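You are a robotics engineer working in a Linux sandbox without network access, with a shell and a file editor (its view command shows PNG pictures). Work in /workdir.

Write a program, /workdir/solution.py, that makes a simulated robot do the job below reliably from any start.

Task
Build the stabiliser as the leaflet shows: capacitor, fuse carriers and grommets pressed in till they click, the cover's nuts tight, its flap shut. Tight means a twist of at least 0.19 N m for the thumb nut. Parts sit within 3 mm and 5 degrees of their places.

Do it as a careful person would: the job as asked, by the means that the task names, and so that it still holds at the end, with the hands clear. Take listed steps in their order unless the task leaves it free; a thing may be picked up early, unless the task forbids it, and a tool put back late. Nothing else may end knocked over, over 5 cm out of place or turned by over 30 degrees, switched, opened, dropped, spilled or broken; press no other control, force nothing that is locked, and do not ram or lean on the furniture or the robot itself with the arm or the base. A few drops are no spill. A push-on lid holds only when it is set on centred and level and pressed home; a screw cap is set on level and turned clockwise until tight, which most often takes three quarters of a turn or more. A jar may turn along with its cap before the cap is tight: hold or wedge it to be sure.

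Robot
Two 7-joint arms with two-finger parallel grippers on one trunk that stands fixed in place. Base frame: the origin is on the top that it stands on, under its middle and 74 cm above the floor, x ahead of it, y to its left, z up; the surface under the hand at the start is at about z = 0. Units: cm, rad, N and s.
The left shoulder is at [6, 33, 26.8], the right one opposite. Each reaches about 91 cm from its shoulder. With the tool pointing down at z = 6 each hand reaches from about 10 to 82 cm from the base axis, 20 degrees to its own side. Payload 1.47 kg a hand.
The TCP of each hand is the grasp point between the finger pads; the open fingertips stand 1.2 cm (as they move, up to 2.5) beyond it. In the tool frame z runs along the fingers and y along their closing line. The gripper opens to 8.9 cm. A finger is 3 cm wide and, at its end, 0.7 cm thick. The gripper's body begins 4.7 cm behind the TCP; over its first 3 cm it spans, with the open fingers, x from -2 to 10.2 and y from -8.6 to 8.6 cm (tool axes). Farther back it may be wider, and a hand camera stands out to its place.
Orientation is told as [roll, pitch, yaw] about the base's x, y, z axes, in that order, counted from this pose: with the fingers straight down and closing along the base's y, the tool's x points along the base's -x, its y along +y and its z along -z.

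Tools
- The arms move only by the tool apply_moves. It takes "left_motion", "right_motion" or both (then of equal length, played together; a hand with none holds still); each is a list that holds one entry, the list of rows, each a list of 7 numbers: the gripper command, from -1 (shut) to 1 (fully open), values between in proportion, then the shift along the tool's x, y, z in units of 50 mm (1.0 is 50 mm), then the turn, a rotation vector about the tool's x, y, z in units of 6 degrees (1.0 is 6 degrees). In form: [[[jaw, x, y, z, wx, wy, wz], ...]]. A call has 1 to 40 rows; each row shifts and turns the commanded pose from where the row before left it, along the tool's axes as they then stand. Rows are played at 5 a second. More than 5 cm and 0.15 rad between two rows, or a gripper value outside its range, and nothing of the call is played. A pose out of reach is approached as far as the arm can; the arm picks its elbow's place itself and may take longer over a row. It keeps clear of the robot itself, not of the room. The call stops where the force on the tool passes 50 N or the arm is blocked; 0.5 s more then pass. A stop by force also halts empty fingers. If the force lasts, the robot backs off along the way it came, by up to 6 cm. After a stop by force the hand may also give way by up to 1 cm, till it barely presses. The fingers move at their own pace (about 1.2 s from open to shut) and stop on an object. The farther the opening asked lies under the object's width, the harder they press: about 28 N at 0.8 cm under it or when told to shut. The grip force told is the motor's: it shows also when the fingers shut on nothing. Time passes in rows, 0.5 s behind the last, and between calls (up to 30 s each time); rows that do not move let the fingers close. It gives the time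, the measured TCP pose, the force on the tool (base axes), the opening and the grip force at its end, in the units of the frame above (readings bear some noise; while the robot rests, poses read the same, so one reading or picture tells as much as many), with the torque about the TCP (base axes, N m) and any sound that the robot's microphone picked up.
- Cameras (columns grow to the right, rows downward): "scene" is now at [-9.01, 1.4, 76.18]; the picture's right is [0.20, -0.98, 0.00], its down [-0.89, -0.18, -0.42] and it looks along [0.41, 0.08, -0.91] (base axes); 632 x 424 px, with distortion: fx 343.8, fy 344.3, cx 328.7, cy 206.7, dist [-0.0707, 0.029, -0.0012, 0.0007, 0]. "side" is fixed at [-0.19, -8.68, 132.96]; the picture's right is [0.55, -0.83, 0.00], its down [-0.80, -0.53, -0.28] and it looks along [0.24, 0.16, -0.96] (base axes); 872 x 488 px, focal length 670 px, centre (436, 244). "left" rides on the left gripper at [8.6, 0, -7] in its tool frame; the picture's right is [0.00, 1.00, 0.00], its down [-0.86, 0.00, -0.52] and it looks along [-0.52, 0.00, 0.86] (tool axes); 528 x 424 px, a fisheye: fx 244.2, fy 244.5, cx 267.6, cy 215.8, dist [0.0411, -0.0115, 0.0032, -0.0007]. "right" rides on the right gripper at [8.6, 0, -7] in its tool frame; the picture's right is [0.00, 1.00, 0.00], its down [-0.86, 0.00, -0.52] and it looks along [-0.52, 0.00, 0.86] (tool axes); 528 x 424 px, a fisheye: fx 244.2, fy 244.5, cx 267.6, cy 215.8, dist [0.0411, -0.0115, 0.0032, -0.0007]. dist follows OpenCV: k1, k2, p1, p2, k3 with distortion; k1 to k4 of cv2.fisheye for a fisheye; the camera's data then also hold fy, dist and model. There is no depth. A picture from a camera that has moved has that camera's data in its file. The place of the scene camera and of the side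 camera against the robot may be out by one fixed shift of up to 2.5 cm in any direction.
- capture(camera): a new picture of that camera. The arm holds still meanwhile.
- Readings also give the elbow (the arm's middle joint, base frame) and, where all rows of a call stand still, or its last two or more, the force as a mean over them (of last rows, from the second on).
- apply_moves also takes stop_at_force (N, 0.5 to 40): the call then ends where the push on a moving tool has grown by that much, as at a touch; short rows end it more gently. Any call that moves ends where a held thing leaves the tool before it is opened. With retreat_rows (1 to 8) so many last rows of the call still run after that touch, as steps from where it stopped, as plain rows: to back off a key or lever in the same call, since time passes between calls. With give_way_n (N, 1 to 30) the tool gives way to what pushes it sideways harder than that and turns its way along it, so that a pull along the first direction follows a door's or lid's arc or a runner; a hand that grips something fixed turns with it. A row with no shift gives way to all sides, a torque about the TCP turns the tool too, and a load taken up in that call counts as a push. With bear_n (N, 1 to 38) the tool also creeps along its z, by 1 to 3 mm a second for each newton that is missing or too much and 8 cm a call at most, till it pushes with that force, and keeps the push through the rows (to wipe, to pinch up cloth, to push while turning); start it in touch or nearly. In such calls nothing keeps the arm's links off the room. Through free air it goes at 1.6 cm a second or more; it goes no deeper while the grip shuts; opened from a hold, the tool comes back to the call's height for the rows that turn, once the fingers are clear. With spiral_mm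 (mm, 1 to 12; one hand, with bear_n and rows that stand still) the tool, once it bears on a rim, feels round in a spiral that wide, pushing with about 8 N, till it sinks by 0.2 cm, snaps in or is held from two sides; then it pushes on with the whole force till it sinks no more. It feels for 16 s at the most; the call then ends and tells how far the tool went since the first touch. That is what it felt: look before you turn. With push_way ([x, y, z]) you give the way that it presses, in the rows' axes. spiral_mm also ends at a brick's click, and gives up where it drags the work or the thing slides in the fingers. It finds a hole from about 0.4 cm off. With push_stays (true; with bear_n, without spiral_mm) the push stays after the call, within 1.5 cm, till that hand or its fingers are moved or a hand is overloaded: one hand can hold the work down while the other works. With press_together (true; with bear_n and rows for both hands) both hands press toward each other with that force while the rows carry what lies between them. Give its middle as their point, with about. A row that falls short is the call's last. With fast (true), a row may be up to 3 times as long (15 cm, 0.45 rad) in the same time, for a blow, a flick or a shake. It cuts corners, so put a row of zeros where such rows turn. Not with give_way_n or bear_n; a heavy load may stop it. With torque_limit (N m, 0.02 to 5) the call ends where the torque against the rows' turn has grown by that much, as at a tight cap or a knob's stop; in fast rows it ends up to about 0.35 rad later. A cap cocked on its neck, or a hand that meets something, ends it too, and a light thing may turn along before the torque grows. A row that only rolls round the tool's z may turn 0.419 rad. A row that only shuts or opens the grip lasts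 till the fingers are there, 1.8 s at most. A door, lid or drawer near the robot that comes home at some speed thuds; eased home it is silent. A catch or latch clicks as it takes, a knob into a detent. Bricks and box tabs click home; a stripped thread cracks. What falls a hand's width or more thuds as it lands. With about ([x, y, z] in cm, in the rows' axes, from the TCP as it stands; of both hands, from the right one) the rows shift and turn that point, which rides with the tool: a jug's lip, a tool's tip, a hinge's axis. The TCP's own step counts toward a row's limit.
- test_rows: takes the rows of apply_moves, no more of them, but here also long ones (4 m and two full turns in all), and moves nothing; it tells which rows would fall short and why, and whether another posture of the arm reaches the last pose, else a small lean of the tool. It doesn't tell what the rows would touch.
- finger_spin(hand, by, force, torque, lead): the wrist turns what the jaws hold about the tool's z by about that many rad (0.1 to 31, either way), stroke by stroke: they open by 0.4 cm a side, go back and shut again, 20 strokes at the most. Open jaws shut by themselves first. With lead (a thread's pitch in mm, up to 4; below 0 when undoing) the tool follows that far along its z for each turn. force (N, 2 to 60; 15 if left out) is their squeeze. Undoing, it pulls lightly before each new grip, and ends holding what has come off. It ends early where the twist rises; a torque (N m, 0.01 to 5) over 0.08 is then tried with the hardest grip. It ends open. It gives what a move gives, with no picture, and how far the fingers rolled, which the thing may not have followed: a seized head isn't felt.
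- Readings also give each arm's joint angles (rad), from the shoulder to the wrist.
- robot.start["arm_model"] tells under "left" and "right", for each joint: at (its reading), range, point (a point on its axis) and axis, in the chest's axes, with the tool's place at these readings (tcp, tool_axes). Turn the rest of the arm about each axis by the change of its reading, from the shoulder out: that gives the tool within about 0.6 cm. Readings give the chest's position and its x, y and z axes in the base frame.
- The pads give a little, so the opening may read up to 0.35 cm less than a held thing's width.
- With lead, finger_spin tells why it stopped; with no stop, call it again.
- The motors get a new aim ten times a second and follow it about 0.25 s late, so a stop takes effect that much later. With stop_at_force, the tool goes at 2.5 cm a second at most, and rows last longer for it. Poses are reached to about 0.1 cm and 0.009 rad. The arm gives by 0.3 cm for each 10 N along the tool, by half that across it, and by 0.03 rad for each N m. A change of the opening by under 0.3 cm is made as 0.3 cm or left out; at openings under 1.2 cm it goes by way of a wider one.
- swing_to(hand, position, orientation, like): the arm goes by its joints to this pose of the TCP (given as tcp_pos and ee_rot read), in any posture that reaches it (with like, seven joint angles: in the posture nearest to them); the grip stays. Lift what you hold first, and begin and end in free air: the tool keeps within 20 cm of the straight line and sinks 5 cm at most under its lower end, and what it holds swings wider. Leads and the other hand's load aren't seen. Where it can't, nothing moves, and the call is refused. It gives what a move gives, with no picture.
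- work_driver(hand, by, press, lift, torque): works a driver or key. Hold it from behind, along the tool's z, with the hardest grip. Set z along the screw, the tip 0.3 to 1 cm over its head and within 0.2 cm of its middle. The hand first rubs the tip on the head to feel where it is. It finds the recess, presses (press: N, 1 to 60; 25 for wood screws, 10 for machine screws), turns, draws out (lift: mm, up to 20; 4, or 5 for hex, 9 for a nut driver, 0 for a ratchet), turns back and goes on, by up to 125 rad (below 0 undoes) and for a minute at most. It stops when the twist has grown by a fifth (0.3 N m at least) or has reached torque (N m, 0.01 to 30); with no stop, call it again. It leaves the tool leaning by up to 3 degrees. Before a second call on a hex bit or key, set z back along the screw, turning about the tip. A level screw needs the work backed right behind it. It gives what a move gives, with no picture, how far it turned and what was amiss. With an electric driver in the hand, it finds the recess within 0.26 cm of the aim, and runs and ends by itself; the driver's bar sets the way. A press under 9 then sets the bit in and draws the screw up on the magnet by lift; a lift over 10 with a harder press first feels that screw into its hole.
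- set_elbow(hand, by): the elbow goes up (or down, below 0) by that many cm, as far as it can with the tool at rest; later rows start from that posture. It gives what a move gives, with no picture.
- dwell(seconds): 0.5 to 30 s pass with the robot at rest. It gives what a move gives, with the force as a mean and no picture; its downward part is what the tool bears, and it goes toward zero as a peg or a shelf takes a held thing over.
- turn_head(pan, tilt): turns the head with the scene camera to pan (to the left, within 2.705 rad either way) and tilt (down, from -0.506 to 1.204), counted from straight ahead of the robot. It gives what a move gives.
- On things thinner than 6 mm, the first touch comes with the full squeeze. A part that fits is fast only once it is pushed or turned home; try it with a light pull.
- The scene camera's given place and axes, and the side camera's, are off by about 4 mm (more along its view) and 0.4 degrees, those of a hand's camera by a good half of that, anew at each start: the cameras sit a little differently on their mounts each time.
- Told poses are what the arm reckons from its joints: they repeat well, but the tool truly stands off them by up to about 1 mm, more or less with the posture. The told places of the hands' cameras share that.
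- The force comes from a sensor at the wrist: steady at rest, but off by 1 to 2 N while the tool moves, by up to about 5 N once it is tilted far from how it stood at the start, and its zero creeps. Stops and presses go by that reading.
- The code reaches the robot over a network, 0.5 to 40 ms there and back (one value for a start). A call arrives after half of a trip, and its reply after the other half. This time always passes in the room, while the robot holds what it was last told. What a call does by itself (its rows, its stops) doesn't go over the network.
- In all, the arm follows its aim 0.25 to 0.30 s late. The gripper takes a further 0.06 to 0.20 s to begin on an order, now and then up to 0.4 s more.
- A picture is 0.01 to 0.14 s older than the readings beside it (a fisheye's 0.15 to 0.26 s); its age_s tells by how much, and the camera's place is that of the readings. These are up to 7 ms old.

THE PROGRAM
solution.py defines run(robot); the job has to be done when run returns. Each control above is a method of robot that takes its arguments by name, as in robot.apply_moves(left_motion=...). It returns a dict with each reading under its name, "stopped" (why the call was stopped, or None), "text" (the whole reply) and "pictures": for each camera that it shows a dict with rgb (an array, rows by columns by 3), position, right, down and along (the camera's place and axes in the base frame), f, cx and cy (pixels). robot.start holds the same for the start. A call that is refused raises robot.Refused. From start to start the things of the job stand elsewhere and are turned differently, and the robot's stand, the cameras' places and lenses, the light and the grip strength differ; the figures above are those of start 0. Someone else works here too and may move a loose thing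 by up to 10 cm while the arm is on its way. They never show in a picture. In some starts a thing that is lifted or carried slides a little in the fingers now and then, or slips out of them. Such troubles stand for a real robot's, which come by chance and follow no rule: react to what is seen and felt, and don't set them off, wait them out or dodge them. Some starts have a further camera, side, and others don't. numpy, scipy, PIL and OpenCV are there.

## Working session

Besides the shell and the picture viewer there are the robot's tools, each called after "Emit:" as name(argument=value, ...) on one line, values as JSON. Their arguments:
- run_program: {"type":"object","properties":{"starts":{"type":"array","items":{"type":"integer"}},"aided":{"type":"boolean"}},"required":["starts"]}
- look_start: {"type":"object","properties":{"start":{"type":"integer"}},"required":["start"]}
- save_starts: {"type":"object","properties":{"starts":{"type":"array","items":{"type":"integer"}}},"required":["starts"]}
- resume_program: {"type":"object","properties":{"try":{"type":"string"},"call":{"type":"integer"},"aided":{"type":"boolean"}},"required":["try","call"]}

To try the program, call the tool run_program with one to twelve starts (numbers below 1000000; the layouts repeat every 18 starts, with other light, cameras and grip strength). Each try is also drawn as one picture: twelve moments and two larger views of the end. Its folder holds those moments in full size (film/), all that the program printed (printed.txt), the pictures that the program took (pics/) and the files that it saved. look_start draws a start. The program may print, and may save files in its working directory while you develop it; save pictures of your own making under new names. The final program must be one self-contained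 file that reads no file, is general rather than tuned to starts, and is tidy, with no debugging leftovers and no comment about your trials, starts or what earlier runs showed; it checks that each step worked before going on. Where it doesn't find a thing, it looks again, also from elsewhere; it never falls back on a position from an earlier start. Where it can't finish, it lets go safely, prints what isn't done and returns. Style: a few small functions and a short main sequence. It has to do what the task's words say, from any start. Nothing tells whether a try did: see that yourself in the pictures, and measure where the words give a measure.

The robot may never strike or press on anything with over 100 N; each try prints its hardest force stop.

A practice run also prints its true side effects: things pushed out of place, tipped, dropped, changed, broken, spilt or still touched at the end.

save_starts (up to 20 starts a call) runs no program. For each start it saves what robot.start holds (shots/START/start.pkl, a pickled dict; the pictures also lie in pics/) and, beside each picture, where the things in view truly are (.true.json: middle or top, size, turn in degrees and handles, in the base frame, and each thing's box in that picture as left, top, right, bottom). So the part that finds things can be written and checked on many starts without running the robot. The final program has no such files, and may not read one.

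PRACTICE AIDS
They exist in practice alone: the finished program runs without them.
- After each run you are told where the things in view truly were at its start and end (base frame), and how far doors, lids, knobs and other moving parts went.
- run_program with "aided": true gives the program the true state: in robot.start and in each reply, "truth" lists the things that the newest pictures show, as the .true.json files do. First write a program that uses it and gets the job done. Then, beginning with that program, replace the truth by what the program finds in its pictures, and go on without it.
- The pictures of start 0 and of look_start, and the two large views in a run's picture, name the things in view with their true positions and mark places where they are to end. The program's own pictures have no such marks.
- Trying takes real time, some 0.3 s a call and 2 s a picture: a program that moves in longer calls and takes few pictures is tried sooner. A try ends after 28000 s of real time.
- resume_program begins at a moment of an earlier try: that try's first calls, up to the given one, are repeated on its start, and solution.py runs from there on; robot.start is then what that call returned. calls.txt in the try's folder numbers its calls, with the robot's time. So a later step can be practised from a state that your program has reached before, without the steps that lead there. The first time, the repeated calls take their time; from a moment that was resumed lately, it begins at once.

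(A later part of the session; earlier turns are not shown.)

Emit:
run_program(starts=[37,38,40,41,42,43,48,49,51], aided=true)

```text
start 37: the program ran to its end; ended at 1055 s after 387 calls; force stops 0; side effects: none; picture: runs/027_start37/film.png
truly, at the start (base frame, cm): stabiliser case middle [25.0, 11.9, 4.1], turned 56.0 degrees; painted cover middle [47.2, -28.6, 2.1], turned 139.0 degrees; capacitor middle [31.6, 33.3, 2.3], turned -72.0 degrees; fuse carrier middle [43.1, 8.2, 1.0], turned 51.0 degrees; fuse carrier middle [36.7, 4.9, 1.0], turned -4.0 degrees; cable grommet middle [6.2, 19.9, 1.2], turned 73.0 degrees; cable grommet middle [42.3, 40.4, 1.2], turned 170.0 degrees; thumb nut middle [43.0, -3.8, 0.7], turned -87.0 degrees; thumb nut middle [51.7, -2.3, 0.7], turned -95.0 degrees; punch holder middle [45.1, 55.0, 2.8], turned -90.0 degrees; leaflet middle [64.7, 13.9, 13.3], turned -89.0 degrees; stripper plate middle [35.6, 50.0, 0.5], turned -90.0 degrees; die plate middle [26.6, 50.0, 0.7], turned -90.0 degrees; leaflet middle [62.5, 70.0, 13.3], turned -90.0 degrees; fuse flap middle [53.6, -29.0, 4.4], turned to 114.1 degrees (shut 0.0, open 110.0); die spring middle [35.6, 86.8, 2.3], turned -90.0 degrees
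truly, at the end (base frame, cm): stabiliser case middle [25.1, 11.8, 4.1], turned 55.0 degrees; painted cover middle [25.2, 11.8, 8.0], turned -35.0 degrees; capacitor middle [27.8, 18.2, 3.1], turned -13.0 degrees; fuse carrier middle [23.9, 10.0, 4.1], turned 55.0 degrees; fuse carrier middle [21.7, 6.7, 4.1], turned 55.0 degrees; cable grommet middle [29.9, 10.1, 4.5], turned -124.0 degrees; cable grommet middle [32.5, 13.9, 4.5], turned 55.0 degrees; thumb nut middle [19.6, 3.9, 7.6], turned -164.0 degrees; thumb nut middle [30.5, 19.7, 7.6], turned -45.0 degrees
truly, parts that move: fuse flap turns from 0 (shut) to 110 (open) degrees: 114.1 at the start, -0 to 115 on the way, -0 at the end

start 38: the program ran to its end; ended at 904 s after 320 calls; force stops 0; side effects: none; picture: runs/027_start38/film.png
truly, at the start (base frame, cm): stabiliser case middle [23.5, -5.2, 4.1], turned 144.0 degrees; painted cover middle [45.6, -45.4, 2.1], turned -158.0 degrees; capacitor middle [28.6, 10.7, 2.3], turned -139.0 degrees; fuse carrier middle [41.0, 21.1, 2.4], turned -78.0 degrees; fuse carrier middle [22.2, 23.8, 1.0], turned 136.0 degrees; cable grommet middle [39.6, 32.4, 1.2], turned 33.0 degrees; cable grommet middle [41.4, -6.3, 1.2], turned 157.0 degrees; thumb nut middle [40.4, -16.0, 0.7], turned 9.0 degrees; thumb nut middle [50.1, -19.3, 0.7], turned 38.0 degrees; leaflet middle [61.2, 13.5, 13.3], turned -94.0 degrees; stripper plate middle [35.6, 40.0, 0.5], turned -90.0 degrees; die plate middle [26.6, 40.0, 0.7], turned -90.0 degrees; punch holder middle [45.1, 45.0, 2.8], turned -90.0 degrees; fuse flap middle [48.7, -39.8, 4.4], turned to 114.1 degrees (shut 0.0, open 110.0)
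truly, at the end (base frame, cm): stabiliser case middle [23.5, -5.2, 4.1], turned 145.0 degrees; painted cover middle [23.4, -5.1, 8.0], turned 54.0 degrees; capacitor middle [17.1, -2.4, 3.1], turned 160.0 degrees; fuse carrier middle [28.4, -8.8, 4.1], turned 145.0 degrees; fuse carrier middle [25.2, -6.3, 4.1], turned 145.0 degrees; cable grommet middle [25.1, -0.4, 4.5], turned -35.0 degrees; cable grommet middle [21.4, 2.3, 4.5], turned 145.0 degrees; thumb nut middle [31.3, -10.7, 7.6], turned 34.0 degrees; thumb nut middle [15.6, 0.4, 7.6], turned 69.0 degrees
truly, parts that move: fuse flap turns from 0 (shut) to 110 (open) degrees: 114.1 at the start, -0 to 115 on the way, -0 at the end

start 40: the program ran to its end; ended at 973 s after 349 calls; force stops 0; side effects: none; picture: runs/027_start40/film.png
truly, at the start (base frame, cm): stabiliser case middle [32.3, 5.6, 4.1], turned 4.0 degrees; painted cover middle [45.4, -29.9, 2.1], turned 52.0 degrees; capacitor middle [27.9, 33.4, 2.3], turned -177.0 degrees; fuse carrier middle [42.4, -4.1, 1.0], turned -77.0 degrees; fuse carrier middle [34.3, 31.8, 1.0], turned 0.0 degrees; cable grommet middle [44.7, 34.9, 1.2], turned -104.0 degrees; cable grommet middle [20.8, 27.7, 1.2], turned 51.0 degrees; thumb nut middle [37.4, -13.9, 0.7], turned 108.0 degrees; thumb nut middle [43.8, -15.3, 0.7], turned 62.0 degrees; punch holder middle [45.1, 55.0, 2.8], turned -90.0 degrees; stripper plate middle [35.6, 50.0, 0.5], turned -90.0 degrees; die plate middle [26.6, 50.0, 0.7], turned -90.0 degrees; leaflet middle [62.4, 70.0, 13.3], turned -90.0 degrees; leaflet middle [64.4, 19.0, 13.3], turned -91.0 degrees
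truly, at the end (base frame, cm): stabiliser case middle [32.3, 5.6, 4.1], turned 3.0 degrees; painted cover middle [32.3, 5.6, 8.0], turned -87.0 degrees; capacitor middle [39.0, 7.3, 3.1], turned 153.0 degrees; fuse carrier middle [26.2, 5.2, 4.2], turned 3.0 degrees; fuse carrier middle [30.2, 5.5, 4.1], turned 3.0 degrees; cable grommet middle [33.9, 0.8, 4.5], turned -177.0 degrees; cable grommet middle [38.5, 1.0, 4.5], turned 3.0 degrees; thumb nut middle [22.7, 5.1, 7.6], turned 171.0 degrees; thumb nut middle [41.8, 6.1, 7.6], turned 51.0 degrees
truly, parts that move: fuse flap turns from 0 (shut) to 110 (open) degrees: 114.1 at the start, -0 to 115 on the way, -0 at the end

start 41: the program ran to its end; ended at 1798 s after 774 calls; force stops 0; side effects: none; picture: runs/027_start41/film.png
truly, at the start (base frame, cm): stabiliser case middle [6.5, 14.9, 4.1], turned -164.0 degrees; painted cover middle [38.4, -33.3, 2.8], turned -171.0 degrees; capacitor middle [36.4, -13.3, 2.3], turned -68.0 degrees; fuse carrier middle [35.9, -0.8, 1.0], turned -105.0 degrees; fuse carrier middle [24.3, 18.8, 1.0], turned 4.0 degrees; cable grommet middle [33.4, -3.9, 1.2], turned -4.0 degrees; cable grommet middle [44.5, -1.9, 1.2], turned -75.0 degrees; thumb nut middle [43.0, -31.3, 0.7], turned 147.0 degrees; thumb nut middle [21.5, -45.7, 0.7], turned 156.0 degrees; fuse flap middle [41.8, -28.7, 5.9], turned to 105.7 degrees (shut 0.0, open 110.0); leaflet middle [59.7, 6.5, 13.3], turned -94.0 degrees; stripper plate middle [30.6, 35.0, 0.5], turned -90.0 degrees; punch holder middle [40.1, 40.0, 2.8], turned -90.0 degrees; die plate middle [21.6, 35.0, 0.7], turned -90.0 degrees
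truly, at the end (base frame, cm): stabiliser case middle [18.3, 6.9, 4.1], turned 151.0 degrees; painted cover middle [18.3, 7.0, 8.0], turned 61.0 degrees; capacitor middle [11.6, 9.0, 3.1], turned -170.0 degrees; fuse carrier middle [23.6, 3.9, 4.1], turned 151.0 degrees; fuse carrier middle [20.1, 6.0, 4.1], turned 151.0 degrees; cable grommet middle [19.4, 11.9, 4.5], turned -29.0 degrees; cable grommet middle [15.4, 14.1, 4.5], turned 151.0 degrees; thumb nut middle [26.6, 2.3, 7.6], turned 170.0 degrees; thumb nut middle [9.9, 11.6, 7.6], turned 77.0 degrees
truly, parts that move: fuse flap turns from 0 (shut) to 110 (open) degrees: 105.7 at the start, -0 to 114.4 on the way, -0 at the end

start 42: the program ran to its end; ended at 1467 s after 576 calls; force stops 0; side effects: none; picture: runs/027_start42/film.png
truly, at the start (base frame, cm): stabiliser case middle [16.6, -16.2, 4.1], turned 10.0 degrees; painted cover middle [18.0, -49.0, 2.4], turned -114.0 degrees; capacitor middle [37.4, -17.7, 2.3], turned -82.0 degrees; fuse carrier middle [15.3, -2.4, 1.0], turned -120.0 degrees; fuse carrier middle [28.3, 8.7, 1.0], turned 122.0 degrees; cable grommet middle [25.6, 5.7, 1.2], turned 6.0 degrees; cable grommet middle [48.7, -5.8, 1.2], turned 10.0 degrees; thumb nut middle [26.4, -60.3, 0.7], turned 99.0 degrees; thumb nut middle [57.4, -46.1, 0.7], turned -76.0 degrees; leaflet middle [63.4, -15.2, 13.3], turned -96.0 degrees; fuse flap middle [16.3, -42.8, 4.6], turned to 112.8 degrees (shut 0.0, open 110.0); punch holder middle [45.1, 25.0, 2.8], turned -90.0 degrees; stripper plate middle [35.6, 20.0, 0.5], turned -90.0 degrees; die plate middle [26.6, 20.0, 0.7], turned -90.0 degrees; leaflet middle [62.5, 40.0, 13.3], turned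 -90.0 degrees
truly, at the end (base frame, cm): stabiliser case middle [24.4, -15.9, 4.1], turned -60.0 degrees; painted cover middle [24.4, -16.0, 8.0], turned -150.0 degrees; capacitor middle [29.0, -21.1, 3.1], turned 12.0 degrees; fuse carrier middle [21.4, -10.6, 4.1], turned -60.0 degrees; fuse carrier middle [37.8, -6.2, 1.0], turned 35.0 degrees; cable grommet middle [23.1, -23.5, 4.5], turned -60.0 degrees; cable grommet middle [20.8, -19.5, 4.5], turned 120.0 degrees; thumb nut middle [29.1, -24.3, 7.6], turned 160.0 degrees; thumb nut middle [19.6, -7.6, 7.6], turned -78.0 degrees
truly, parts that move: fuse flap turns from 0 (shut) to 110 (open) degrees: 112.8 at the start, -0 to 115 on the way, -0 at the end

start 43: the program ran to its end; ended at 932 s after 342 calls; force stops 0; side effects: none; picture: runs/027_start43/film.png
truly, at the start (base frame, cm): stabiliser case middle [31.2, 0.4, 4.1], turned -102.0 degrees; painted cover middle [47.3, -33.6, 2.1], turned 92.0 degrees; capacitor middle [16.4, 11.5, 2.3], turned -85.0 degrees; fuse carrier middle [24.7, 29.6, 1.0], turned -75.0 degrees; fuse carrier middle [28.0, 14.5, 1.0], turned -129.0 degrees; cable grommet middle [34.8, 27.1, 1.2], turned -28.0 degrees; cable grommet middle [17.0, 21.5, 1.2], turned -102.0 degrees; thumb nut middle [44.3, -9.8, 0.7], turned 75.0 degrees; thumb nut middle [47.2, -15.3, 0.7], turned 37.0 degrees; leaflet middle [63.2, 7.4, 13.3], turned -86.0 degrees; stripper plate middle [35.6, 45.0, 0.5], turned -90.0 degrees; punch holder middle [45.1, 50.0, 2.8], turned -90.0 degrees; die plate middle [26.6, 45.0, 0.7], turned -90.0 degrees; fuse flap middle [51.5, -38.4, 4.4], turned to 114.1 degrees (shut 0.0, open 110.0)
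truly, at the end (base frame, cm): stabiliser case middle [31.4, 0.5, 4.1], turned -102.0 degrees; painted cover middle [31.4, 0.5, 8.0], turned 169.0 degrees; capacitor middle [31.4, -6.5, 3.1], turned 137.0 degrees; fuse carrier middle [31.8, 2.5, 4.1], turned 78.0 degrees; fuse carrier middle [32.6, 6.4, 4.1], turned -102.0 degrees; cable grommet middle [25.4, -4.4, 4.5], turned -102.0 degrees; cable grommet middle [26.3, 0.1, 4.5], turned -102.0 degrees; thumb nut middle [33.3, 9.9, 7.6], turned 89.0 degrees; thumb nut middle [29.4, -8.9, 7.6], turned 29.0 degrees
truly, parts that move: fuse flap turns from 0 (shut) to 110 (open) degrees: 114.1 at the start, -0 to 115 on the way, -0 at the end

start 48: the program ran to its end; ended at 1208 s after 668 calls; force stops 0; side effects: none; picture: runs/027_start48/film.png
truly, at the start (base frame, cm): stabiliser case middle [32.5, 6.6, 4.1], turned -97.0 degrees; painted cover middle [31.1, -32.6, 3.3], turned 102.0 degrees; capacitor middle [42.2, 1.5, 2.3], turned -19.0 degrees; fuse carrier middle [40.5, 24.5, 1.0], turned -108.0 degrees; fuse carrier middle [51.3, 22.3, 1.0], turned -16.0 degrees; cable grommet middle [32.6, -8.4, 1.2], turned -80.0 degrees; cable grommet middle [18.9, 14.4, 1.2], turned 131.0 degrees; thumb nut middle [47.8, 5.0, 0.7], turned 32.0 degrees; thumb nut middle [41.2, -13.1, 0.7], turned 99.0 degrees; punch holder middle [45.1, 45.0, 2.8], turned -90.0 degrees; stripper plate middle [35.6, 40.0, 0.5], turned -90.0 degrees; die plate middle [26.6, 40.0, 0.7], turned -90.0 degrees; fuse flap middle [36.0, -36.1, 6.1], turned to 109.9 degrees (shut 0.0, open 110.0); leaflet middle [66.8, 6.2, 13.3], turned -86.0 degrees
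truly, at the end (base frame, cm): stabiliser case middle [32.4, 2.6, 4.1], turned -74.0 degrees; painted cover middle [31.1, -32.6, 3.3], turned 102.0 degrees; capacitor middle [35.6, -3.6, 3.1], turned 63.0 degrees; fuse carrier middle [31.8, 4.6, 4.1], turned 106.0 degrees; fuse carrier middle [30.7, 8.5, 4.1], turned 106.0 degrees; cable grommet middle [28.1, -0.1, 4.5], turned -73.0 degrees; cable grommet middle [29.4, -4.5, 4.5], turned -74.0 degrees; thumb nut middle [47.8, 5.0, 0.7], turned 32.0 degrees; thumb nut middle [41.2, -13.1, 0.7], turned 99.0 degrees; fuse flap middle [36.0, -36.1, 6.1], turned to 109.9 degrees (shut 0.0, open 110.0)
truly, parts that move: fuse flap turns from 0 (shut) to 110 (open) degrees: 109.9 at the start, 109.9 to 109.9 on the way, 109.9 at the end

start 49: the program ran to its end; ended at 1064 s after 398 calls; force stops 0; side effects: none; picture: runs/027_start49/film.png
truly, at the start (base frame, cm): stabiliser case middle [19.2, 6.7, 4.1], turned 103.0 degrees; painted cover middle [26.4, -24.0, 3.2], turned 1.0 degrees; capacitor middle [28.4, 29.9, 2.3], turned 170.0 degrees; fuse carrier middle [34.9, -11.2, 1.0], turned -160.0 degrees; fuse carrier middle [38.3, -3.2, 1.0], turned 19.0 degrees; cable grommet middle [23.8, 29.2, 1.2], turned 14.0 degrees; cable grommet middle [30.3, 37.8, 1.2], turned 75.0 degrees; thumb nut middle [36.9, 7.8, 0.7], turned -29.0 degrees; thumb nut middle [43.2, -42.5, 0.7], turned 124.0 degrees; leaflet middle [58.7, 4.4, 13.3], turned -93.0 degrees; fuse flap middle [21.6, -27.9, 5.8], turned to 110.7 degrees (shut 0.0, open 110.0); punch holder middle [40.1, 50.0, 2.8], turned -90.0 degrees; stripper plate middle [30.6, 45.0, 0.5], turned -90.0 degrees; die plate middle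 [21.6, 45.0, 0.7], turned -90.0 degrees
truly, at the end (base frame, cm): stabiliser case middle [23.0, 6.9, 4.1], turned 125.0 degrees; painted cover middle [23.0, 7.0, 8.0], turned 35.0 degrees; capacitor middle [17.9, 11.7, 3.1], turned 84.0 degrees; fuse carrier middle [24.2, 5.2, 4.2], turned -55.0 degrees; fuse carrier middle [26.5, 1.9, 4.2], turned 125.0 degrees; cable grommet middle [23.5, 14.6, 4.5], turned -55.0 degrees; cable grommet middle [26.2, 10.9, 4.5], turned 125.0 degrees; thumb nut middle [28.5, -0.9, 7.6], turned -35.0 degrees; thumb nut middle [17.4, 14.8, 7.6], turned -153.0 degrees
truly, parts that move: fuse flap turns from 0 (shut) to 110 (open) degrees: 110.7 at the start, -0 to 115 on the way, -0 at the end

start 51: the program ran to its end; ended at 1127 s after 431 calls; force stops 0; side effects: none; picture: runs/027_start51/film.png
truly, at the start (base frame, cm): stabiliser case middle [24.1, 0.1, 4.1], turned -89.0 degrees; painted cover middle [37.3, -28.5, 2.5], turned -108.0 degrees; capacitor middle [35.4, 9.2, 2.3], turned 113.0 degrees; fuse carrier middle [38.5, 30.8, 1.0], turned -109.0 degrees; fuse carrier middle [36.4, 18.9, 1.0], turned -136.0 degrees; cable grommet middle [17.9, 16.3, 1.2], turned 76.0 degrees; cable grommet middle [10.5, -3.0, 1.2], turned 143.0 degrees; thumb nut middle [43.3, 1.7, 0.7], turned 75.0 degrees; thumb nut middle [46.6, -15.8, 0.7], turned 74.0 degrees; fuse flap middle [35.1, -22.4, 4.9], turned to 115.0 degrees (shut 0.0, open 110.0); leaflet middle [61.4, -8.0, 13.3], turned -90.0 degrees; stripper plate middle [35.6, 40.0, 0.5], turned -90.0 degrees; die plate middle [26.6, 40.0, 0.7], turned -90.0 degrees; punch holder middle [45.1, 45.0, 2.8], turned -90.0 degrees
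truly, at the end (base frame, cm): stabiliser case middle [23.9, -0.4, 4.1], turned -85.0 degrees; painted cover middle [24.0, -0.4, 8.0], turned -174.0 degrees; capacitor middle [26.0, -7.1, 3.1], turned -155.0 degrees; fuse carrier middle [23.4, 5.7, 4.1], turned -85.0 degrees; fuse carrier middle [23.8, 1.7, 4.2], turned -85.0 degrees; cable grommet middle [19.2, -2.3, 4.5], turned 95.0 degrees; cable grommet middle [19.6, -6.8, 4.5], turned -84.0 degrees; thumb nut middle [23.1, 9.1, 7.6], turned 116.0 degrees; thumb nut middle [24.8, -10.0, 7.6], turned 32.0 degrees
truly, parts that move: fuse flap turns from 0 (shut) to 110 (open) degrees: 115 at the start, -0 to 115 on the way, -0 at the end
```

```bash
cd /workdir; tools/lg 027 700
```

```text
#### 027_start37
press_in capacitor call 4;o 0.28 +
press_in fuse carrier call 84;o 0.56 +;push
press_in fuse carrier call 123;o 0.61 +
press_in grommet call 167;o 3.16 y1.12 +
press_in grommet call 212;o 3.05 x2.17 x0.91 +
put_on cover call 240;o -0.04 +
screw_on thumb nut call 264;o 1.12 b1.08 s0.55 +
screw_on thumb nut call 323;o 1.15 b1.12 s0.52 +
shut_flap  call 375;== END call 387;

#### 027_start38
press_in capacitor call 4;o 0.18 +
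press_in fuse carrier call 82;REF it found no way there; no;o 0.63 +
press_in fuse carrier call 106;o 0.57 +
press_in grommet call 131;o 1.50 +
press_in grommet call 157;o 1.41 +
put_on cover call 181;o -0.13 +
screw_on thumb nut call 205;o 1.18 b0.64 +
screw_on thumb nut call 265;incase none;o 1.01 b0.43 +
shut_flap  call 308;== END call 320;

#### 027_start40
press_in capacitor call 4;o 1.32 b0.14 +
press_in fuse carrier call 86;o 1.13 b1.12 s0.49 +
press_in fuse carrier call 132;o 1.14 b1.13 s0.51 +
press_in grommet call 179;o 1.50 +
press_in grommet call 205;o 1.53 +
put_on cover call 231;o -0.09 +
screw_on thumb nut call 253;o 1.22 b1.15 s0.59 +
screw_on thumb nut call 312;o 0.63 +
shut_flap  call 337;== END call 349;

#### 027_start41
press_in capacitor call 4;!nw x2;MOVE;o 1.41 b0.98 s0.05 +
press_in fuse carrier call 131;o 1.11 b1.10 s0.51 +;push
press_in fuse carrier call 186;!the fingers met something<pick;incase none;o 0.77 +
press_in grommet call 266;o 1.47 +
press_in grommet call 293;o 3.08 x1.40 +
put_on cover call 324;!nw;!NoWay no arm can get there<first_of;!nw;!NoWay no arm can get there<first_of;!nw;!NoWay no arm can get there<first_of;!nw;!NoWay no arm can get there<first_of;!nw;!NoWay no arm can get there<first_of;!nw;!NoWay no arm can get there<first_of;o 1.66 b1.25 s-0.04 +
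screw_on thumb nut call 657;o 1.20 b1.07 s0.48 +
screw_on thumb nut call 717;o 1.17 b0.60 +
shut_flap  call 763;== END call 774;

#### 027_start42
press_in capacitor call 4;MOVE;o 1.40 b1.39 s1.40 s0.23 +
press_in fuse carrier call 134;REF it found no way there; no;o 0.60 +
press_in fuse carrier call 180;o 1.32 b1.31 s1.30 s0.41 +;push x2;!the fuse carrier does not snap in<press_in;incase [-4.05  0.5   3.72];!NoWay no arm can get there<first_of;snatch 7.6;REF it found no way there; no;o 0.59 +
press_in grommet call 333;o 1.68 +
press_in grommet call 362;o 1.68 +
put_on cover call 387;!the part slipped out of the fingers<take;o -0.00 +
screw_on thumb nut call 479;o 0.58 +
screw_on thumb nut call 539;o 0.59 +
shut_flap  call 564;== END call 576;

#### 027_start43
press_in capacitor call 4;o 1.33 b0.10 +
press_in fuse carrier call 86;o 0.62 +;push
press_in fuse carrier call 124;o 0.61 +
press_in grommet call 167;o 1.51 +
press_in grommet call 196;o 1.50 +
put_on cover call 223;o -0.00 +
screw_on thumb nut call 245;o 0.58 +
screw_on thumb nut call 304;o 0.59 +
shut_flap  call 331;== END call 342;

#### 027_start48
press_in capacitor call 4;o 0.23 +
press_in fuse carrier call 85;o 0.64 +
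press_in fuse carrier call 130;REF it found no way there; no;o 0.54 +
press_in grommet call 175;o 1.41 +
press_in grommet call 200;o 1.46 +
put_on cover call 227;!NoWay no arm can get there<first_of;snatch NONE;!NoWay no arm can get there<first_of x2;snatch NONE;!NoWay no arm can get there<first_of x2;snatch NONE;!NoWay no arm can get there<first_of x2;snatch NONE;!NoWay no arm can get there<first_of;MOVE;!NoWay no arm can get there<first_of;snatch NONE;!NoWay no arm can get there<first_of x2;snatch NONE;!NoWay no arm can get there<first_of x2;snatch NONE;!NoWay no arm can get there<first_of x2;snatch NONE;!NoWay no arm can get there<first_of x2;snatch NONE;!NoWay no arm can get there<first_of x2;snatch NONE;!NoWay no arm can get there<first_of x2;snatch NONE;!NoWay no arm can get there<first_of;Stopped: no arm can get there. No

#### 027_start49
press_in capacitor call 4;MOVE;o 0.24 +
press_in fuse carrier call 130;o 0.58 +
press_in fuse carrier call 175;o 0.58 +
press_in grommet call 219;o 1.57 +
press_in grommet call 248;o 2.85 x1.34 +
put_on cover call 276;o 0.96 b-0.11 +
screw_on thumb nut call 300;o 1.24 b1.18 s0.50 +
screw_on thumb nut call 358;o 1.14 b0.42 +
shut_flap  call 386;== END call 398;

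#### 027_start51
press_in capacitor call 4;o 1.36 b0.15 +
press_in fuse carrier call 83;!the part slipped out of the fingers<take;incase none;o 0.56 +
press_in fuse carrier call 169;o 1.19 b1.17 s0.62 +
press_in grommet call 220;o 1.44 +
press_in grommet call 245;o 1.55 +
put_on cover call 272;o 1.95 b1.90 s0.65 s0.63 -;o 0.74 b0.56 s0.50 s0.38 +
screw_on thumb nut call 309;o 1.12 b0.58 +
screw_on thumb nut call 369;o 1.09 b0.49 +
shut_flap  call 419;== END call 431;
```

```bash
cd /workdir; awk '/STEP press_in fuse carrier call 180/,/STEP press_in grommet/' runs/027_start42/log.txt | grep -vE "capture|test_rows|swing|match|find_walls|refine .* case" | cut -c1-210 | head -120
```

```text
== STEP press_in fuse carrier call 180 cpu 34
#182 dwell r t=353.5 p=[18.42, -2.32, 10.97] F=[-0.4, -0.7, -0.1] w=5.61  {'seconds': 0.5}  
#185 dwell r t=360.3 p=[14.33, -2.41, 11.4] F=[-0.4, -0.6, -0.2] w=5.61  {'seconds': 0.5}  
  refine [0.0s] fuse carrier c=[15.28 -2.39  0.97] yaw=-49.9 up=[-1. -0. -0.] share=0.62 moved=[-0.07  0.01  0.  ] [-0.  -0.   0.4] truth [15.3, -2.4, 1.0] yaw -120.0 tilt 90
  choose [0.6s] 3.5 right w4.6 lean35 cam-0.6 ; 4.7 right w4.6 lean45 cam-0.7 ; 5.5 left w4.6 lean35 cam-0.6 ; 5.6 left w4.6 lean45 cam-0.7 
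#189 dwell r t=369.1 p=[16.44, -0.43, 9.65] F=[-0.4, -0.6, -0.3] w=5.61  {'seconds': 0.5}  
  refine [0.0s] fuse carrier c=[15.29 -2.42  0.97] yaw=-64.8 up=[-1. -0. -0.] share=0.65 moved=[ 0.01 -0.03  0.  ] [-0. -0. -0.] truth [15.3, -2.4, 1.0] yaw -120.0 tilt 90
#191 apply r t=370.9 p=[16.31, -0.48, 7.72] F=[-0.2, -0.6, -0.1] w=5.61    
#192 apply r t=373.6 p=[16.5, -0.4, 2.76] F=[-0.2, -0.5, 0.1] w=5.61  {'stop_at_force': 8}  
#193 apply r t=375.4 p=[16.49, -0.4, 2.75] F=[-0.2, -0.3, 0.3] w=4.59    
#194 apply r t=377.4 p=[16.41, -0.41, 9.67] F=[0.0, -0.6, -0.8] w=4.59    
#197 dwell r t=383.2 p=[21.93, -11.48, 15.37] F=[-0.7, -1.0, -0.4] w=4.59  {'seconds': 0.5}  
  refine [0.0s] fuse carrier c=[ 22.84 -13.05  12.95] yaw=-59.4 up=[-0. -0.  1.] share=0.50 moved=[ 0.01 -0.04 -0.07] [0.1 0.2 0. ] truth [23.0, -13.4, 12.8] yaw -59.0 tilt 6
#199 apply r t=384.4 p=[20.59, -9.4, 15.36] F=[-0.7, -0.8, 0.0] w=4.59    
#200 apply r t=389.4 p=[20.63, -9.44, 8.19] F=[-0.4, -0.8, -0.5] w=4.59  {'stop_at_force': 6}  
  PROBE feel 6N end [ 0.02 -0.04  1.81] tilt [ 0.2 -0.   0.1] F [-0.4 -0.8 -0.5]  
#201 apply r t=391.7 p=[20.59, -9.39, 7.7] F=[-0.9, -1.2, 0.7] w=4.59  {'stop_at_force': 8} STOP stopped in row 9 (right hand): the force on the tool changed by as muc 
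  PROBE feel 8N end [-0.04 -0.05  1.32] tilt [ 0.1 -0.4  0.2] F [-0.9 -1.2  0.7] stop 
#202 apply r t=393.9 p=[20.58, -9.36, 7.69] F=[-1.4, -3.3, 9.6] w=4.59  {'bear_n': 9, 'push_way': [0.5834741775885799, 5.551115123125783e-17, 0.812131691345271]}  
  PROBE bear b from [-0.04 -0.05  1.32] to [-0.07 -0.05  1.31] F [-1.4 -3.3  9.6] None
#203 apply r t=410.7 p=[20.49, -9.35, 7.68] F=[-2.9, -1.5, 8.4] w=4.59  {'bear_n': 9, 'push_way': [0.5850972729404622, -5.551115123125783e-17, 0.8109631195052178], 'spiral_mm': 4}  ['the right tool went since t
  PROBE bear s from [-0.07 -0.05  1.31] to [-0.12 -0.12  1.3 ] F [-2.9 -1.5  8.4] None
#204 apply r t=426.9 p=[20.95, -10.07, 6.79] F=[-0.4, -1.6, 0.7] w=4.59  {'bear_n': 9, 'push_way': [0.5777750071169316, -0.0, 0.8161960800880078], 'spiral_mm': 4} STOP stopped in row 8 (right hand): it sank and
  PROBE bear s from [-0.12 -0.12  1.3 ] to [ 0.73 -0.09  0.41] F [-0.4 -1.6  0.7] stopped in row 8 (right hand): it sank and bears again, or is held from two sides; the commanded pose is now the measured one
  OFFER 1.32 b1.31 s1.30 s0.41 +
#205 apply r t=428.6 p=[20.95, -10.05, 6.77] F=[-0.9, -1.4, 0.6] w=4.59  {'stop_at_force': np.float64(12.0)} STOP stopped in row 6 (right hand): the force on the tool changed by as muc 
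  PROBE press_down 12N end [ 0.71 -0.08  0.39] tilt [-4.  -0.4 -3.3] F [-0.9 -1.4  0.6] stop 
#206 apply r t=430.5 p=[20.95, -10.05, 6.78] F=[-0.7, -1.2, -0.1] w=4.59  {'stop_at_force': np.float64(15.0)} STOP stopped in row 7 (right hand): the force on the tool changed by as muc 
  PROBE press_down 15N end [ 0.71 -0.08  0.4 ] tilt [-4.2 -0.2 -3.1] F [-0.7 -1.2 -0.1] stop 
#207 apply r t=432.6 p=[20.96, -10.03, 6.76] F=[-0.4, -1.8, 1.2] w=4.59  {'stop_at_force': np.float64(18.0)} STOP stopped in row 8 (right hand): the force on the tool changed by as muc 
  PROBE press_down 18N end [ 0.7  -0.06  0.38] tilt [-3.9 -0.5 -3. ] F [-0.4 -1.8  1.2] stop 
#208 apply r t=434.9 p=[20.97, -10.03, 6.65] F=[-0.4, -1.1, -0.4] w=4.59  {'stop_at_force': np.float64(21.0)} STOP stopped in row 9 (right hand): the force on the tool changed by as muc 
  PROBE press_down 21N end [ 0.71 -0.05  0.27] tilt [-4.  -0.5 -3.2] F [-0.4 -1.1 -0.4] stop 
#209 apply r t=437.4 p=[20.98, -10.05, 6.64] F=[-0.1, -1.5, 1.2] w=4.59  {'stop_at_force': np.float64(24.0)} STOP stopped in row 10 (right hand): the force on the tool changed by as mu 
  PROBE press_down 24N end [ 0.73 -0.05  0.26] tilt [-3.9 -0.1 -3. ] F [-0.1 -1.5  1.2] stop 
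#210 apply r t=439.8 p=[20.96, -10.05, 6.63] F=[-0.7, -2.5, 1.7] w=4.59  {'stop_at_force': np.float64(27.0)} STOP stopped in row 10 (right hand): the force on the tool changed by as mu 
  PROBE press_down 27N end [ 0.72 -0.07  0.25] tilt [-4.  -0.5 -3.3] F [-0.7 -2.5  1.7] stop 
#211 apply r t=441.4 p=[20.96, -10.06, 6.63] F=[-0.5, -1.3, 0.0] w=5.61    
#212 apply r t=443.6 p=[20.93, -10.08, 15.65] F=[-0.6, -1.5, -0.4] w=5.61    
#215 apply l t=452.6 p=[21.57, -10.93, 17.2] F=[0.1, -0.3, 0.1] w=0.69    
#216 dwell r t=453.6 p=[26.02, -41.22, 49.99] F=[-0.3, -1.1, -0.5] w=5.61  {'seconds': 0.5}  
#218 apply l t=457.1 p=[21.44, -10.64, 10.77] F=[0.0, -0.4, 0.2] w=0.69  {'stop_at_force': 6}  
#219 apply l t=463.8 p=[21.48, -10.8, 8.43] F=[-0.1, -0.4, 1.0] w=0.69  {'stop_at_force': np.float64(12.0)} STOP stopped in row 31 (left hand): the force on the tool changed by as muc 
  PROBE press_down 12N end [1.63 0.   2.05] tilt [ -53.9    0.3 -171.4] F [-0.1 -0.4  1. ] stop 
#220 apply l t=466.4 p=[21.47, -10.79, 8.41] F=[0.1, -0.2, 0.9] w=0.69  {'stop_at_force': np.float64(16.8)} STOP stopped in row 10 (left hand): the force on the tool changed by as muc 
  PROBE press_down 17N end [ 1.61 -0.    2.03] tilt [ -53.2    0.3 -171.7] F [ 0.1 -0.2  0.9] stop 
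#221 apply l t=469.2 p=[21.45, -10.77, 8.42] F=[-0.3, 0.7, 1.8] w=0.69  {'stop_at_force': np.float64(21.6)} STOP stopped in row 12 (left hand): the force on the tool changed by as muc 
  PROBE press_down 22N end [ 1.59 -0.01  2.04] tilt [ -53.9    0.4 -171.5] F [-0.3  0.7  1.8] stop 
#222 apply l t=472.7 p=[21.49, -10.81, 8.41] F=[-0.6, -0.3, 1.6] w=0.69  {'stop_at_force': np.float64(26.4)} STOP stopped in row 15 (left hand): the force on the tool changed by as muc 
  PROBE press_down 26N end [1.64 0.   2.03] tilt [ -53.5    0.5 -171.6] F [-0.6 -0.3  1.6] stop 
#223 apply l t=476.5 p=[21.55, -10.81, 8.41] F=[-0.2, -0.2, 1.9] w=0.69  {'stop_at_force': np.float64(31.2)} STOP stopped in row 16 (left hand): the force on the tool changed by as muc 
  PROBE press_down 31N end [1.67 0.06 2.03] tilt [ -53.6    0.4 -171.6] F [-0.2 -0.2  1.9] stop 
#224 apply l t=481.0 p=[21.63, -11.06, 8.39] F=[-0.5, 0.7, 1.9] w=0.69  {'stop_at_force': np.float64(36.0)} STOP stopped in row 20 (left hand): the force on the tool changed by as muc 
  PROBE press_down 36N end [ 1.93 -0.    2.01] tilt [ -52.1    0.1 -172.1] F [-0.5  0.7  1.9] stop 
#225 apply l t=482.6 p=[21.67, -11.02, 17.34] F=[-0.5, -0.2, 0.1] w=0.69    
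  push_home [0.1s] PUSHHOME
#227 apply l t=484.9 p=[21.47, -10.76, 17.22] F=[0.0, -0.4, 0.4] w=0.69    
#228 dwell r t=485.9 p=[26.01, -41.22, 49.99] F=[-0.2, -0.7, -0.5] w=5.61  {'seconds': 0.5}  
#230 apply l t=489.4 p=[21.43, -10.73, 10.74] F=[-0.1, -0.4, 0.0] w=0.69  {'stop_at_force': 6}  
#231 apply l t=496.1 p=[21.46, -10.77, 8.41] F=[-0.4, 0.4, 1.4] w=0.69  {'stop_at_force': np.float64(12.0)} STOP stopped in row 31 (left hand): the force on the tool changed by as muc 
  PROBE press_down 12N end [1.59 0.   2.03] tilt [ -53.9    0.5 -171.1] F [-0.4  0.4  1.4] stop 
#232 apply l t=499.0 p=[21.51, -10.81, 8.42] F=[0.4, -0.1, 1.0] w=0.69  {'stop_at_force': np.float64(16.8)} STOP stopped in row 12 (left hand): the force on the tool changed by as muc 
  PROBE press_down 17N end [1.65 0.02 2.04] tilt [ -54.4    0.4 -171.1] F [ 0.4 -0.1  1. ] stop 
#233 apply l t=502.1 p=[21.46, -10.78, 8.41] F=[-0.6, -0.3, 1.5] w=0.69  {'stop_at_force': np.float64(21.6)} STOP stopped in row 13 (left hand): the force on the tool changed by as muc 
  PROBE press_down 22N end [ 1.6  -0.    2.03] tilt [ -54.     0.6 -171.2] F [-0.6 -0.3  1.5] stop 
#234 apply l t=505.5 p=[21.5, -10.8, 8.41] F=[-0.2, -0.1, 1.5] w=0.69  {'stop_at_force': np.float64(26.4)} STOP stopped in row 14 (left hand): the force on the tool changed by as muc 
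  PROBE press_down 26N end [1.64 0.02 2.03] tilt [ -54.6    0.4 -171.1] F [-0.2 -0.1  1.5] stop 
#235 apply l t=509.5 p=[21.49, -10.84, 8.4] F=[-0.8, 0.4, 2.1] w=0.69  {'stop_at_force': np.float64(31.2)} STOP stopped in row 17 (left hand): the force on the tool changed by as muc 
  PROBE press_down 31N end [ 1.67 -0.01  2.02] tilt [ -53.9    0.4 -171.3] F [-0.8  0.4  2.1] stop 
#236 apply l t=513.9 p=[21.58, -10.98, 8.39] F=[-0.7, 1.1, 2.7] w=0.69  {'stop_at_force': np.float64(36.0)} STOP stopped in row 19 (left hand): the force on the tool changed by as muc 
  PROBE press_down 36N end [ 1.83 -0.    2.01] tilt [ -53.3    0.3 -171.6] F [-0.7  1.1  2.7] stop 
#237 apply l t=515.5 p=[21.64, -10.98, 17.43] F=[-0.1, -0.2, 0.2] w=0.69    
  push_home [0.1s] PUSHHOME
  TROUBLE Trouble the fuse carrier does not snap in < ['press_in', 'attempt', 'attempt']
#239 dwell r t=519.7 p=[26.01, -41.22, 49.99] F=[-0.2, -0.8, -0.2] w=5.61  {'seconds': 0.5}  
#242 dwell r t=522.6 p=[26.01, -41.22, 49.99] F=[-0.2, -1.0, -0.3] w=5.61  {'seconds': 0.5}  
#245 dwell r t=525.6 p=[26.01, -41.22, 49.99] F=[-0.1, -0.9, -0.4] w=5.61  {'seconds': 0.5}  
#248 dwell r t=529.0 p=[26.01, -41.22, 49.99] F=[-0.2, -0.9, -0.4] w=5.61  {'seconds': 0.5}  
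#251 dwell r t=532.6 p=[26.01, -41.22, 49.99] F=[-0.2, -1.0, -0.4] w=5.61  {'seconds': 0.5}  
#255 dwell r t=542.0 p=[37.6, -17.56, 21.97] F=[0.0, -0.6, 0.1] w=5.61  {'seconds': 0.5}  
#258 dwell r t=546.5 p=[39.62, -22.5, 24.1] F=[-0.2, -1.5, -0.3] w=5.61  {'seconds': 0.5}  
#261 dwell r t=550.3 p=[43.5, -39.62, 24.07] F=[-0.1, -1.2, 0.0] w=5.61  {'seconds': 0.5}  
#264 dwell r t=553.5 p=[30.53, -37.55, 24.14] F=[0.2, -0.8, 0.0] w=5.61  {'seconds': 0.5}  
#267 dwell r t=560.9 p=[17.03, -16.03, 24.11] F=[0.1, -0.9, -0.3] w=5.61  {'seconds': 0.5}  
#270 dwell r t=568.2 p=[26.41, -14.31, 14.13] F=[0.2, -1.1, 0.0] w=5.61  {'seconds': 0.5}  
#273 dwell r t=571.0 p=[31.48, -22.95, 14.14] F=[-0.1, -1.1, -0.3] w=5.61  {'seconds': 0.5}  
  search_case [2.1s] INCASE [ 22.94 -12.37   3.72] local [-4.05  0.5   3.72] truth [22.6, -12.4, 4.0] yaw -59.0 tilt 7
  TROUBLE NoWay no arm can get there < ['first_of', 'approach', 'pick']
  snatches [4.7s] SNATCH 7.6 left w4.8; 7.8 left w4.8; 7.9 left w4.6
#277 dwell r t=587.5 p=[26.07, -41.26, 50.03] F=[0.0, -1.3, 0.0] w=5.61  {'seconds': 0.5}  
#279 apply l t=589.3 p=[23.03, -12.91, 10.85] F=[0.0, -0.5, 0.4] w=5.81    
#280 apply l t=592.9 p=[23.13, -12.93, 5.84] F=[0.1, -0.4, 0.7] w=5.81  {'stop_at_force': 8}  
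#281 apply l t=594.7 p=[23.19, -12.98, 5.9] F=[0.7, 1.8, 3.5] w=5.02    
#282 apply l t=596.7 p=[23.09, -12.95, 12.83] F=[0.2, -0.4, -0.7] w=5.02    ['heard: pop']
#284 apply l t=601.3 p=[33.46, -4.39, 5.79] F=[0.2, -0.4, -0.1] w=5.02  {'stop_at_force': 6}  
#285 apply l t=605.1 p=[33.53, -4.46, 3.68] F=[-0.1, -0.5, 1.1] w=5.02  {'stop_at_force': 3}  
#286 apply l t=606.7 p=[33.53, -4.43, 3.57] F=[0.1, -0.4, 0.2] w=6.04    
#287 apply l t=608.9 p=[33.52, -4.39, 12.58] F=[0.1, -0.6, 0.1] w=6.04    
#289 dwell r t=613.1 p=[26.07, -41.26, 50.03] F=[-0.1, -1.2, 0.0] w=5.61  {'seconds': 0.5}  
#292 dwell r t=618.7 p=[26.07, -41.25, 50.03] F=[-0.1, -1.3, 0.2] w=5.61  {'seconds': 0.5}  
  refine [0.0s] fuse carrier c=[34.29 -4.4   0.97] yaw=-66.9 up=[-1. -0.  0.] share=0.58 moved=[-0.01  0.02 -0.  ] [-0. -0. -1.] truth [34.4, -4.5, 1.0] yaw -16.0 tilt 90
  choose [2.4s] 6.6 left w4.6 lean90 cam1.0 [42.73  8.    0.97]; 6.6 left w4.6 lean90 cam-1.0 [42.73  8.    0.97]; 6.8 right w4.6 lean90 cam1.0 [15.27 12.    0.97]; 6.9 left w3.47 lean90 cam-0.0 [42.73  8.    0
#295 dwell r t=624.8 p=[26.07, -41.26, 50.03] F=[-0.1, -1.4, 0.2] w=5.61  {'seconds': 0.5}  
  refine [0.0s] fuse carrier c=[34.26 -4.41  0.97] yaw=-24.5 up=[-1. -0.  0.] share=0.57 moved=[-0.03 -0.02 -0.  ] [-0.  -0.  -0.5] truth [34.4, -4.5, 1.0] yaw -16.0 tilt 90
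#297 apply l t=626.6 p=[34.82, -4.57, 7.57] F=[-0.1, -0.1, 0.2] w=5.54    
#298 apply l t=629.4 p=[34.8, -4.6, 2.56] F=[0.1, -0.5, 0.3] w=5.54  {'stop_at_force': 8}  
#299 apply l t=631.2 p=[34.8, -4.6, 2.56] F=[0.3, -0.6, 0.3] w=4.59    
#300 apply l t=633.2 p=[34.82, -4.58, 9.58] F=[0.1, -0.4, -0.2] w=4.59    
#302 apply l t=640.5 p=[40.39, 8.04, 4.07] F=[0.2, -0.2, 0.0] w=4.59  {'stop_at_force': 6}  
#303 apply l t=643.5 p=[40.44, 8.01, 2.54] F=[0.2, -0.3, 0.9] w=4.59  {'stop_at_force': 3} STOP stopped in row 12 (left hand): the force on the tool changed by as muc 
#304 apply l t=645.1 p=[40.44, 8.01, 2.53] F=[0.2, -0.4, 0.3] w=5.61    
#305 apply l t=647.3 p=[40.41, 8.01, 11.55] F=[-0.1, -0.2, 0.2] w=5.61    
#307 dwell r t=655.2 p=[26.07, -41.26, 50.03] F=[-0.2, -1.6, 0.2] w=5.61  {'seconds': 0.5}  
#310 dwell r t=660.4 p=[26.07, -41.26, 50.03] F=[-0.3, -1.5, 0.3] w=5.61  {'seconds': 0.5}  
  refine [0.0s] fuse carrier c=[40.79  8.    0.97] yaw=-34.0 up=[-1.  0. -0.] share=0.65 moved=[-0.02  0.04  0.  ] [-0.  -0.   1.2] truth [40.9, 8.0, 1.0] yaw 180.0 tilt 90
  choose [0.8s] 3.2 right w4.6 lean35 cam-0.6 ; 4.2 right w4.6 lean45 cam-0.7 ; 5.4 left w4.6 lean45 cam-0.7 ; 5.4 left w4.6 lean35 cam-0.6 
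#315 dwell r t=671.2 p=[38.54, 7.97, 9.69] F=[-0.5, -1.5, 0.0] w=5.61  {'seconds': 0.5}  
  refine [0.0s] fuse carrier c=[40.91  8.02  0.97] yaw=-47.4 up=[-1.  0. -0.] share=0.63 moved=[0.12 0.02 0.  ] [-0.   0.  -0.7] truth [40.9, 8.0, 1.0] yaw 180.0 tilt 90
#317 apply r t=673.0 p=[38.71, 7.99, 7.64] F=[-0.4, -1.3, 0.0] w=5.61    
#318 apply r t=675.8 p=[38.6, 8.13, 2.79] F=[-0.5, -1.6, 0.0] w=5.61  {'stop_at_force': 8}  
```

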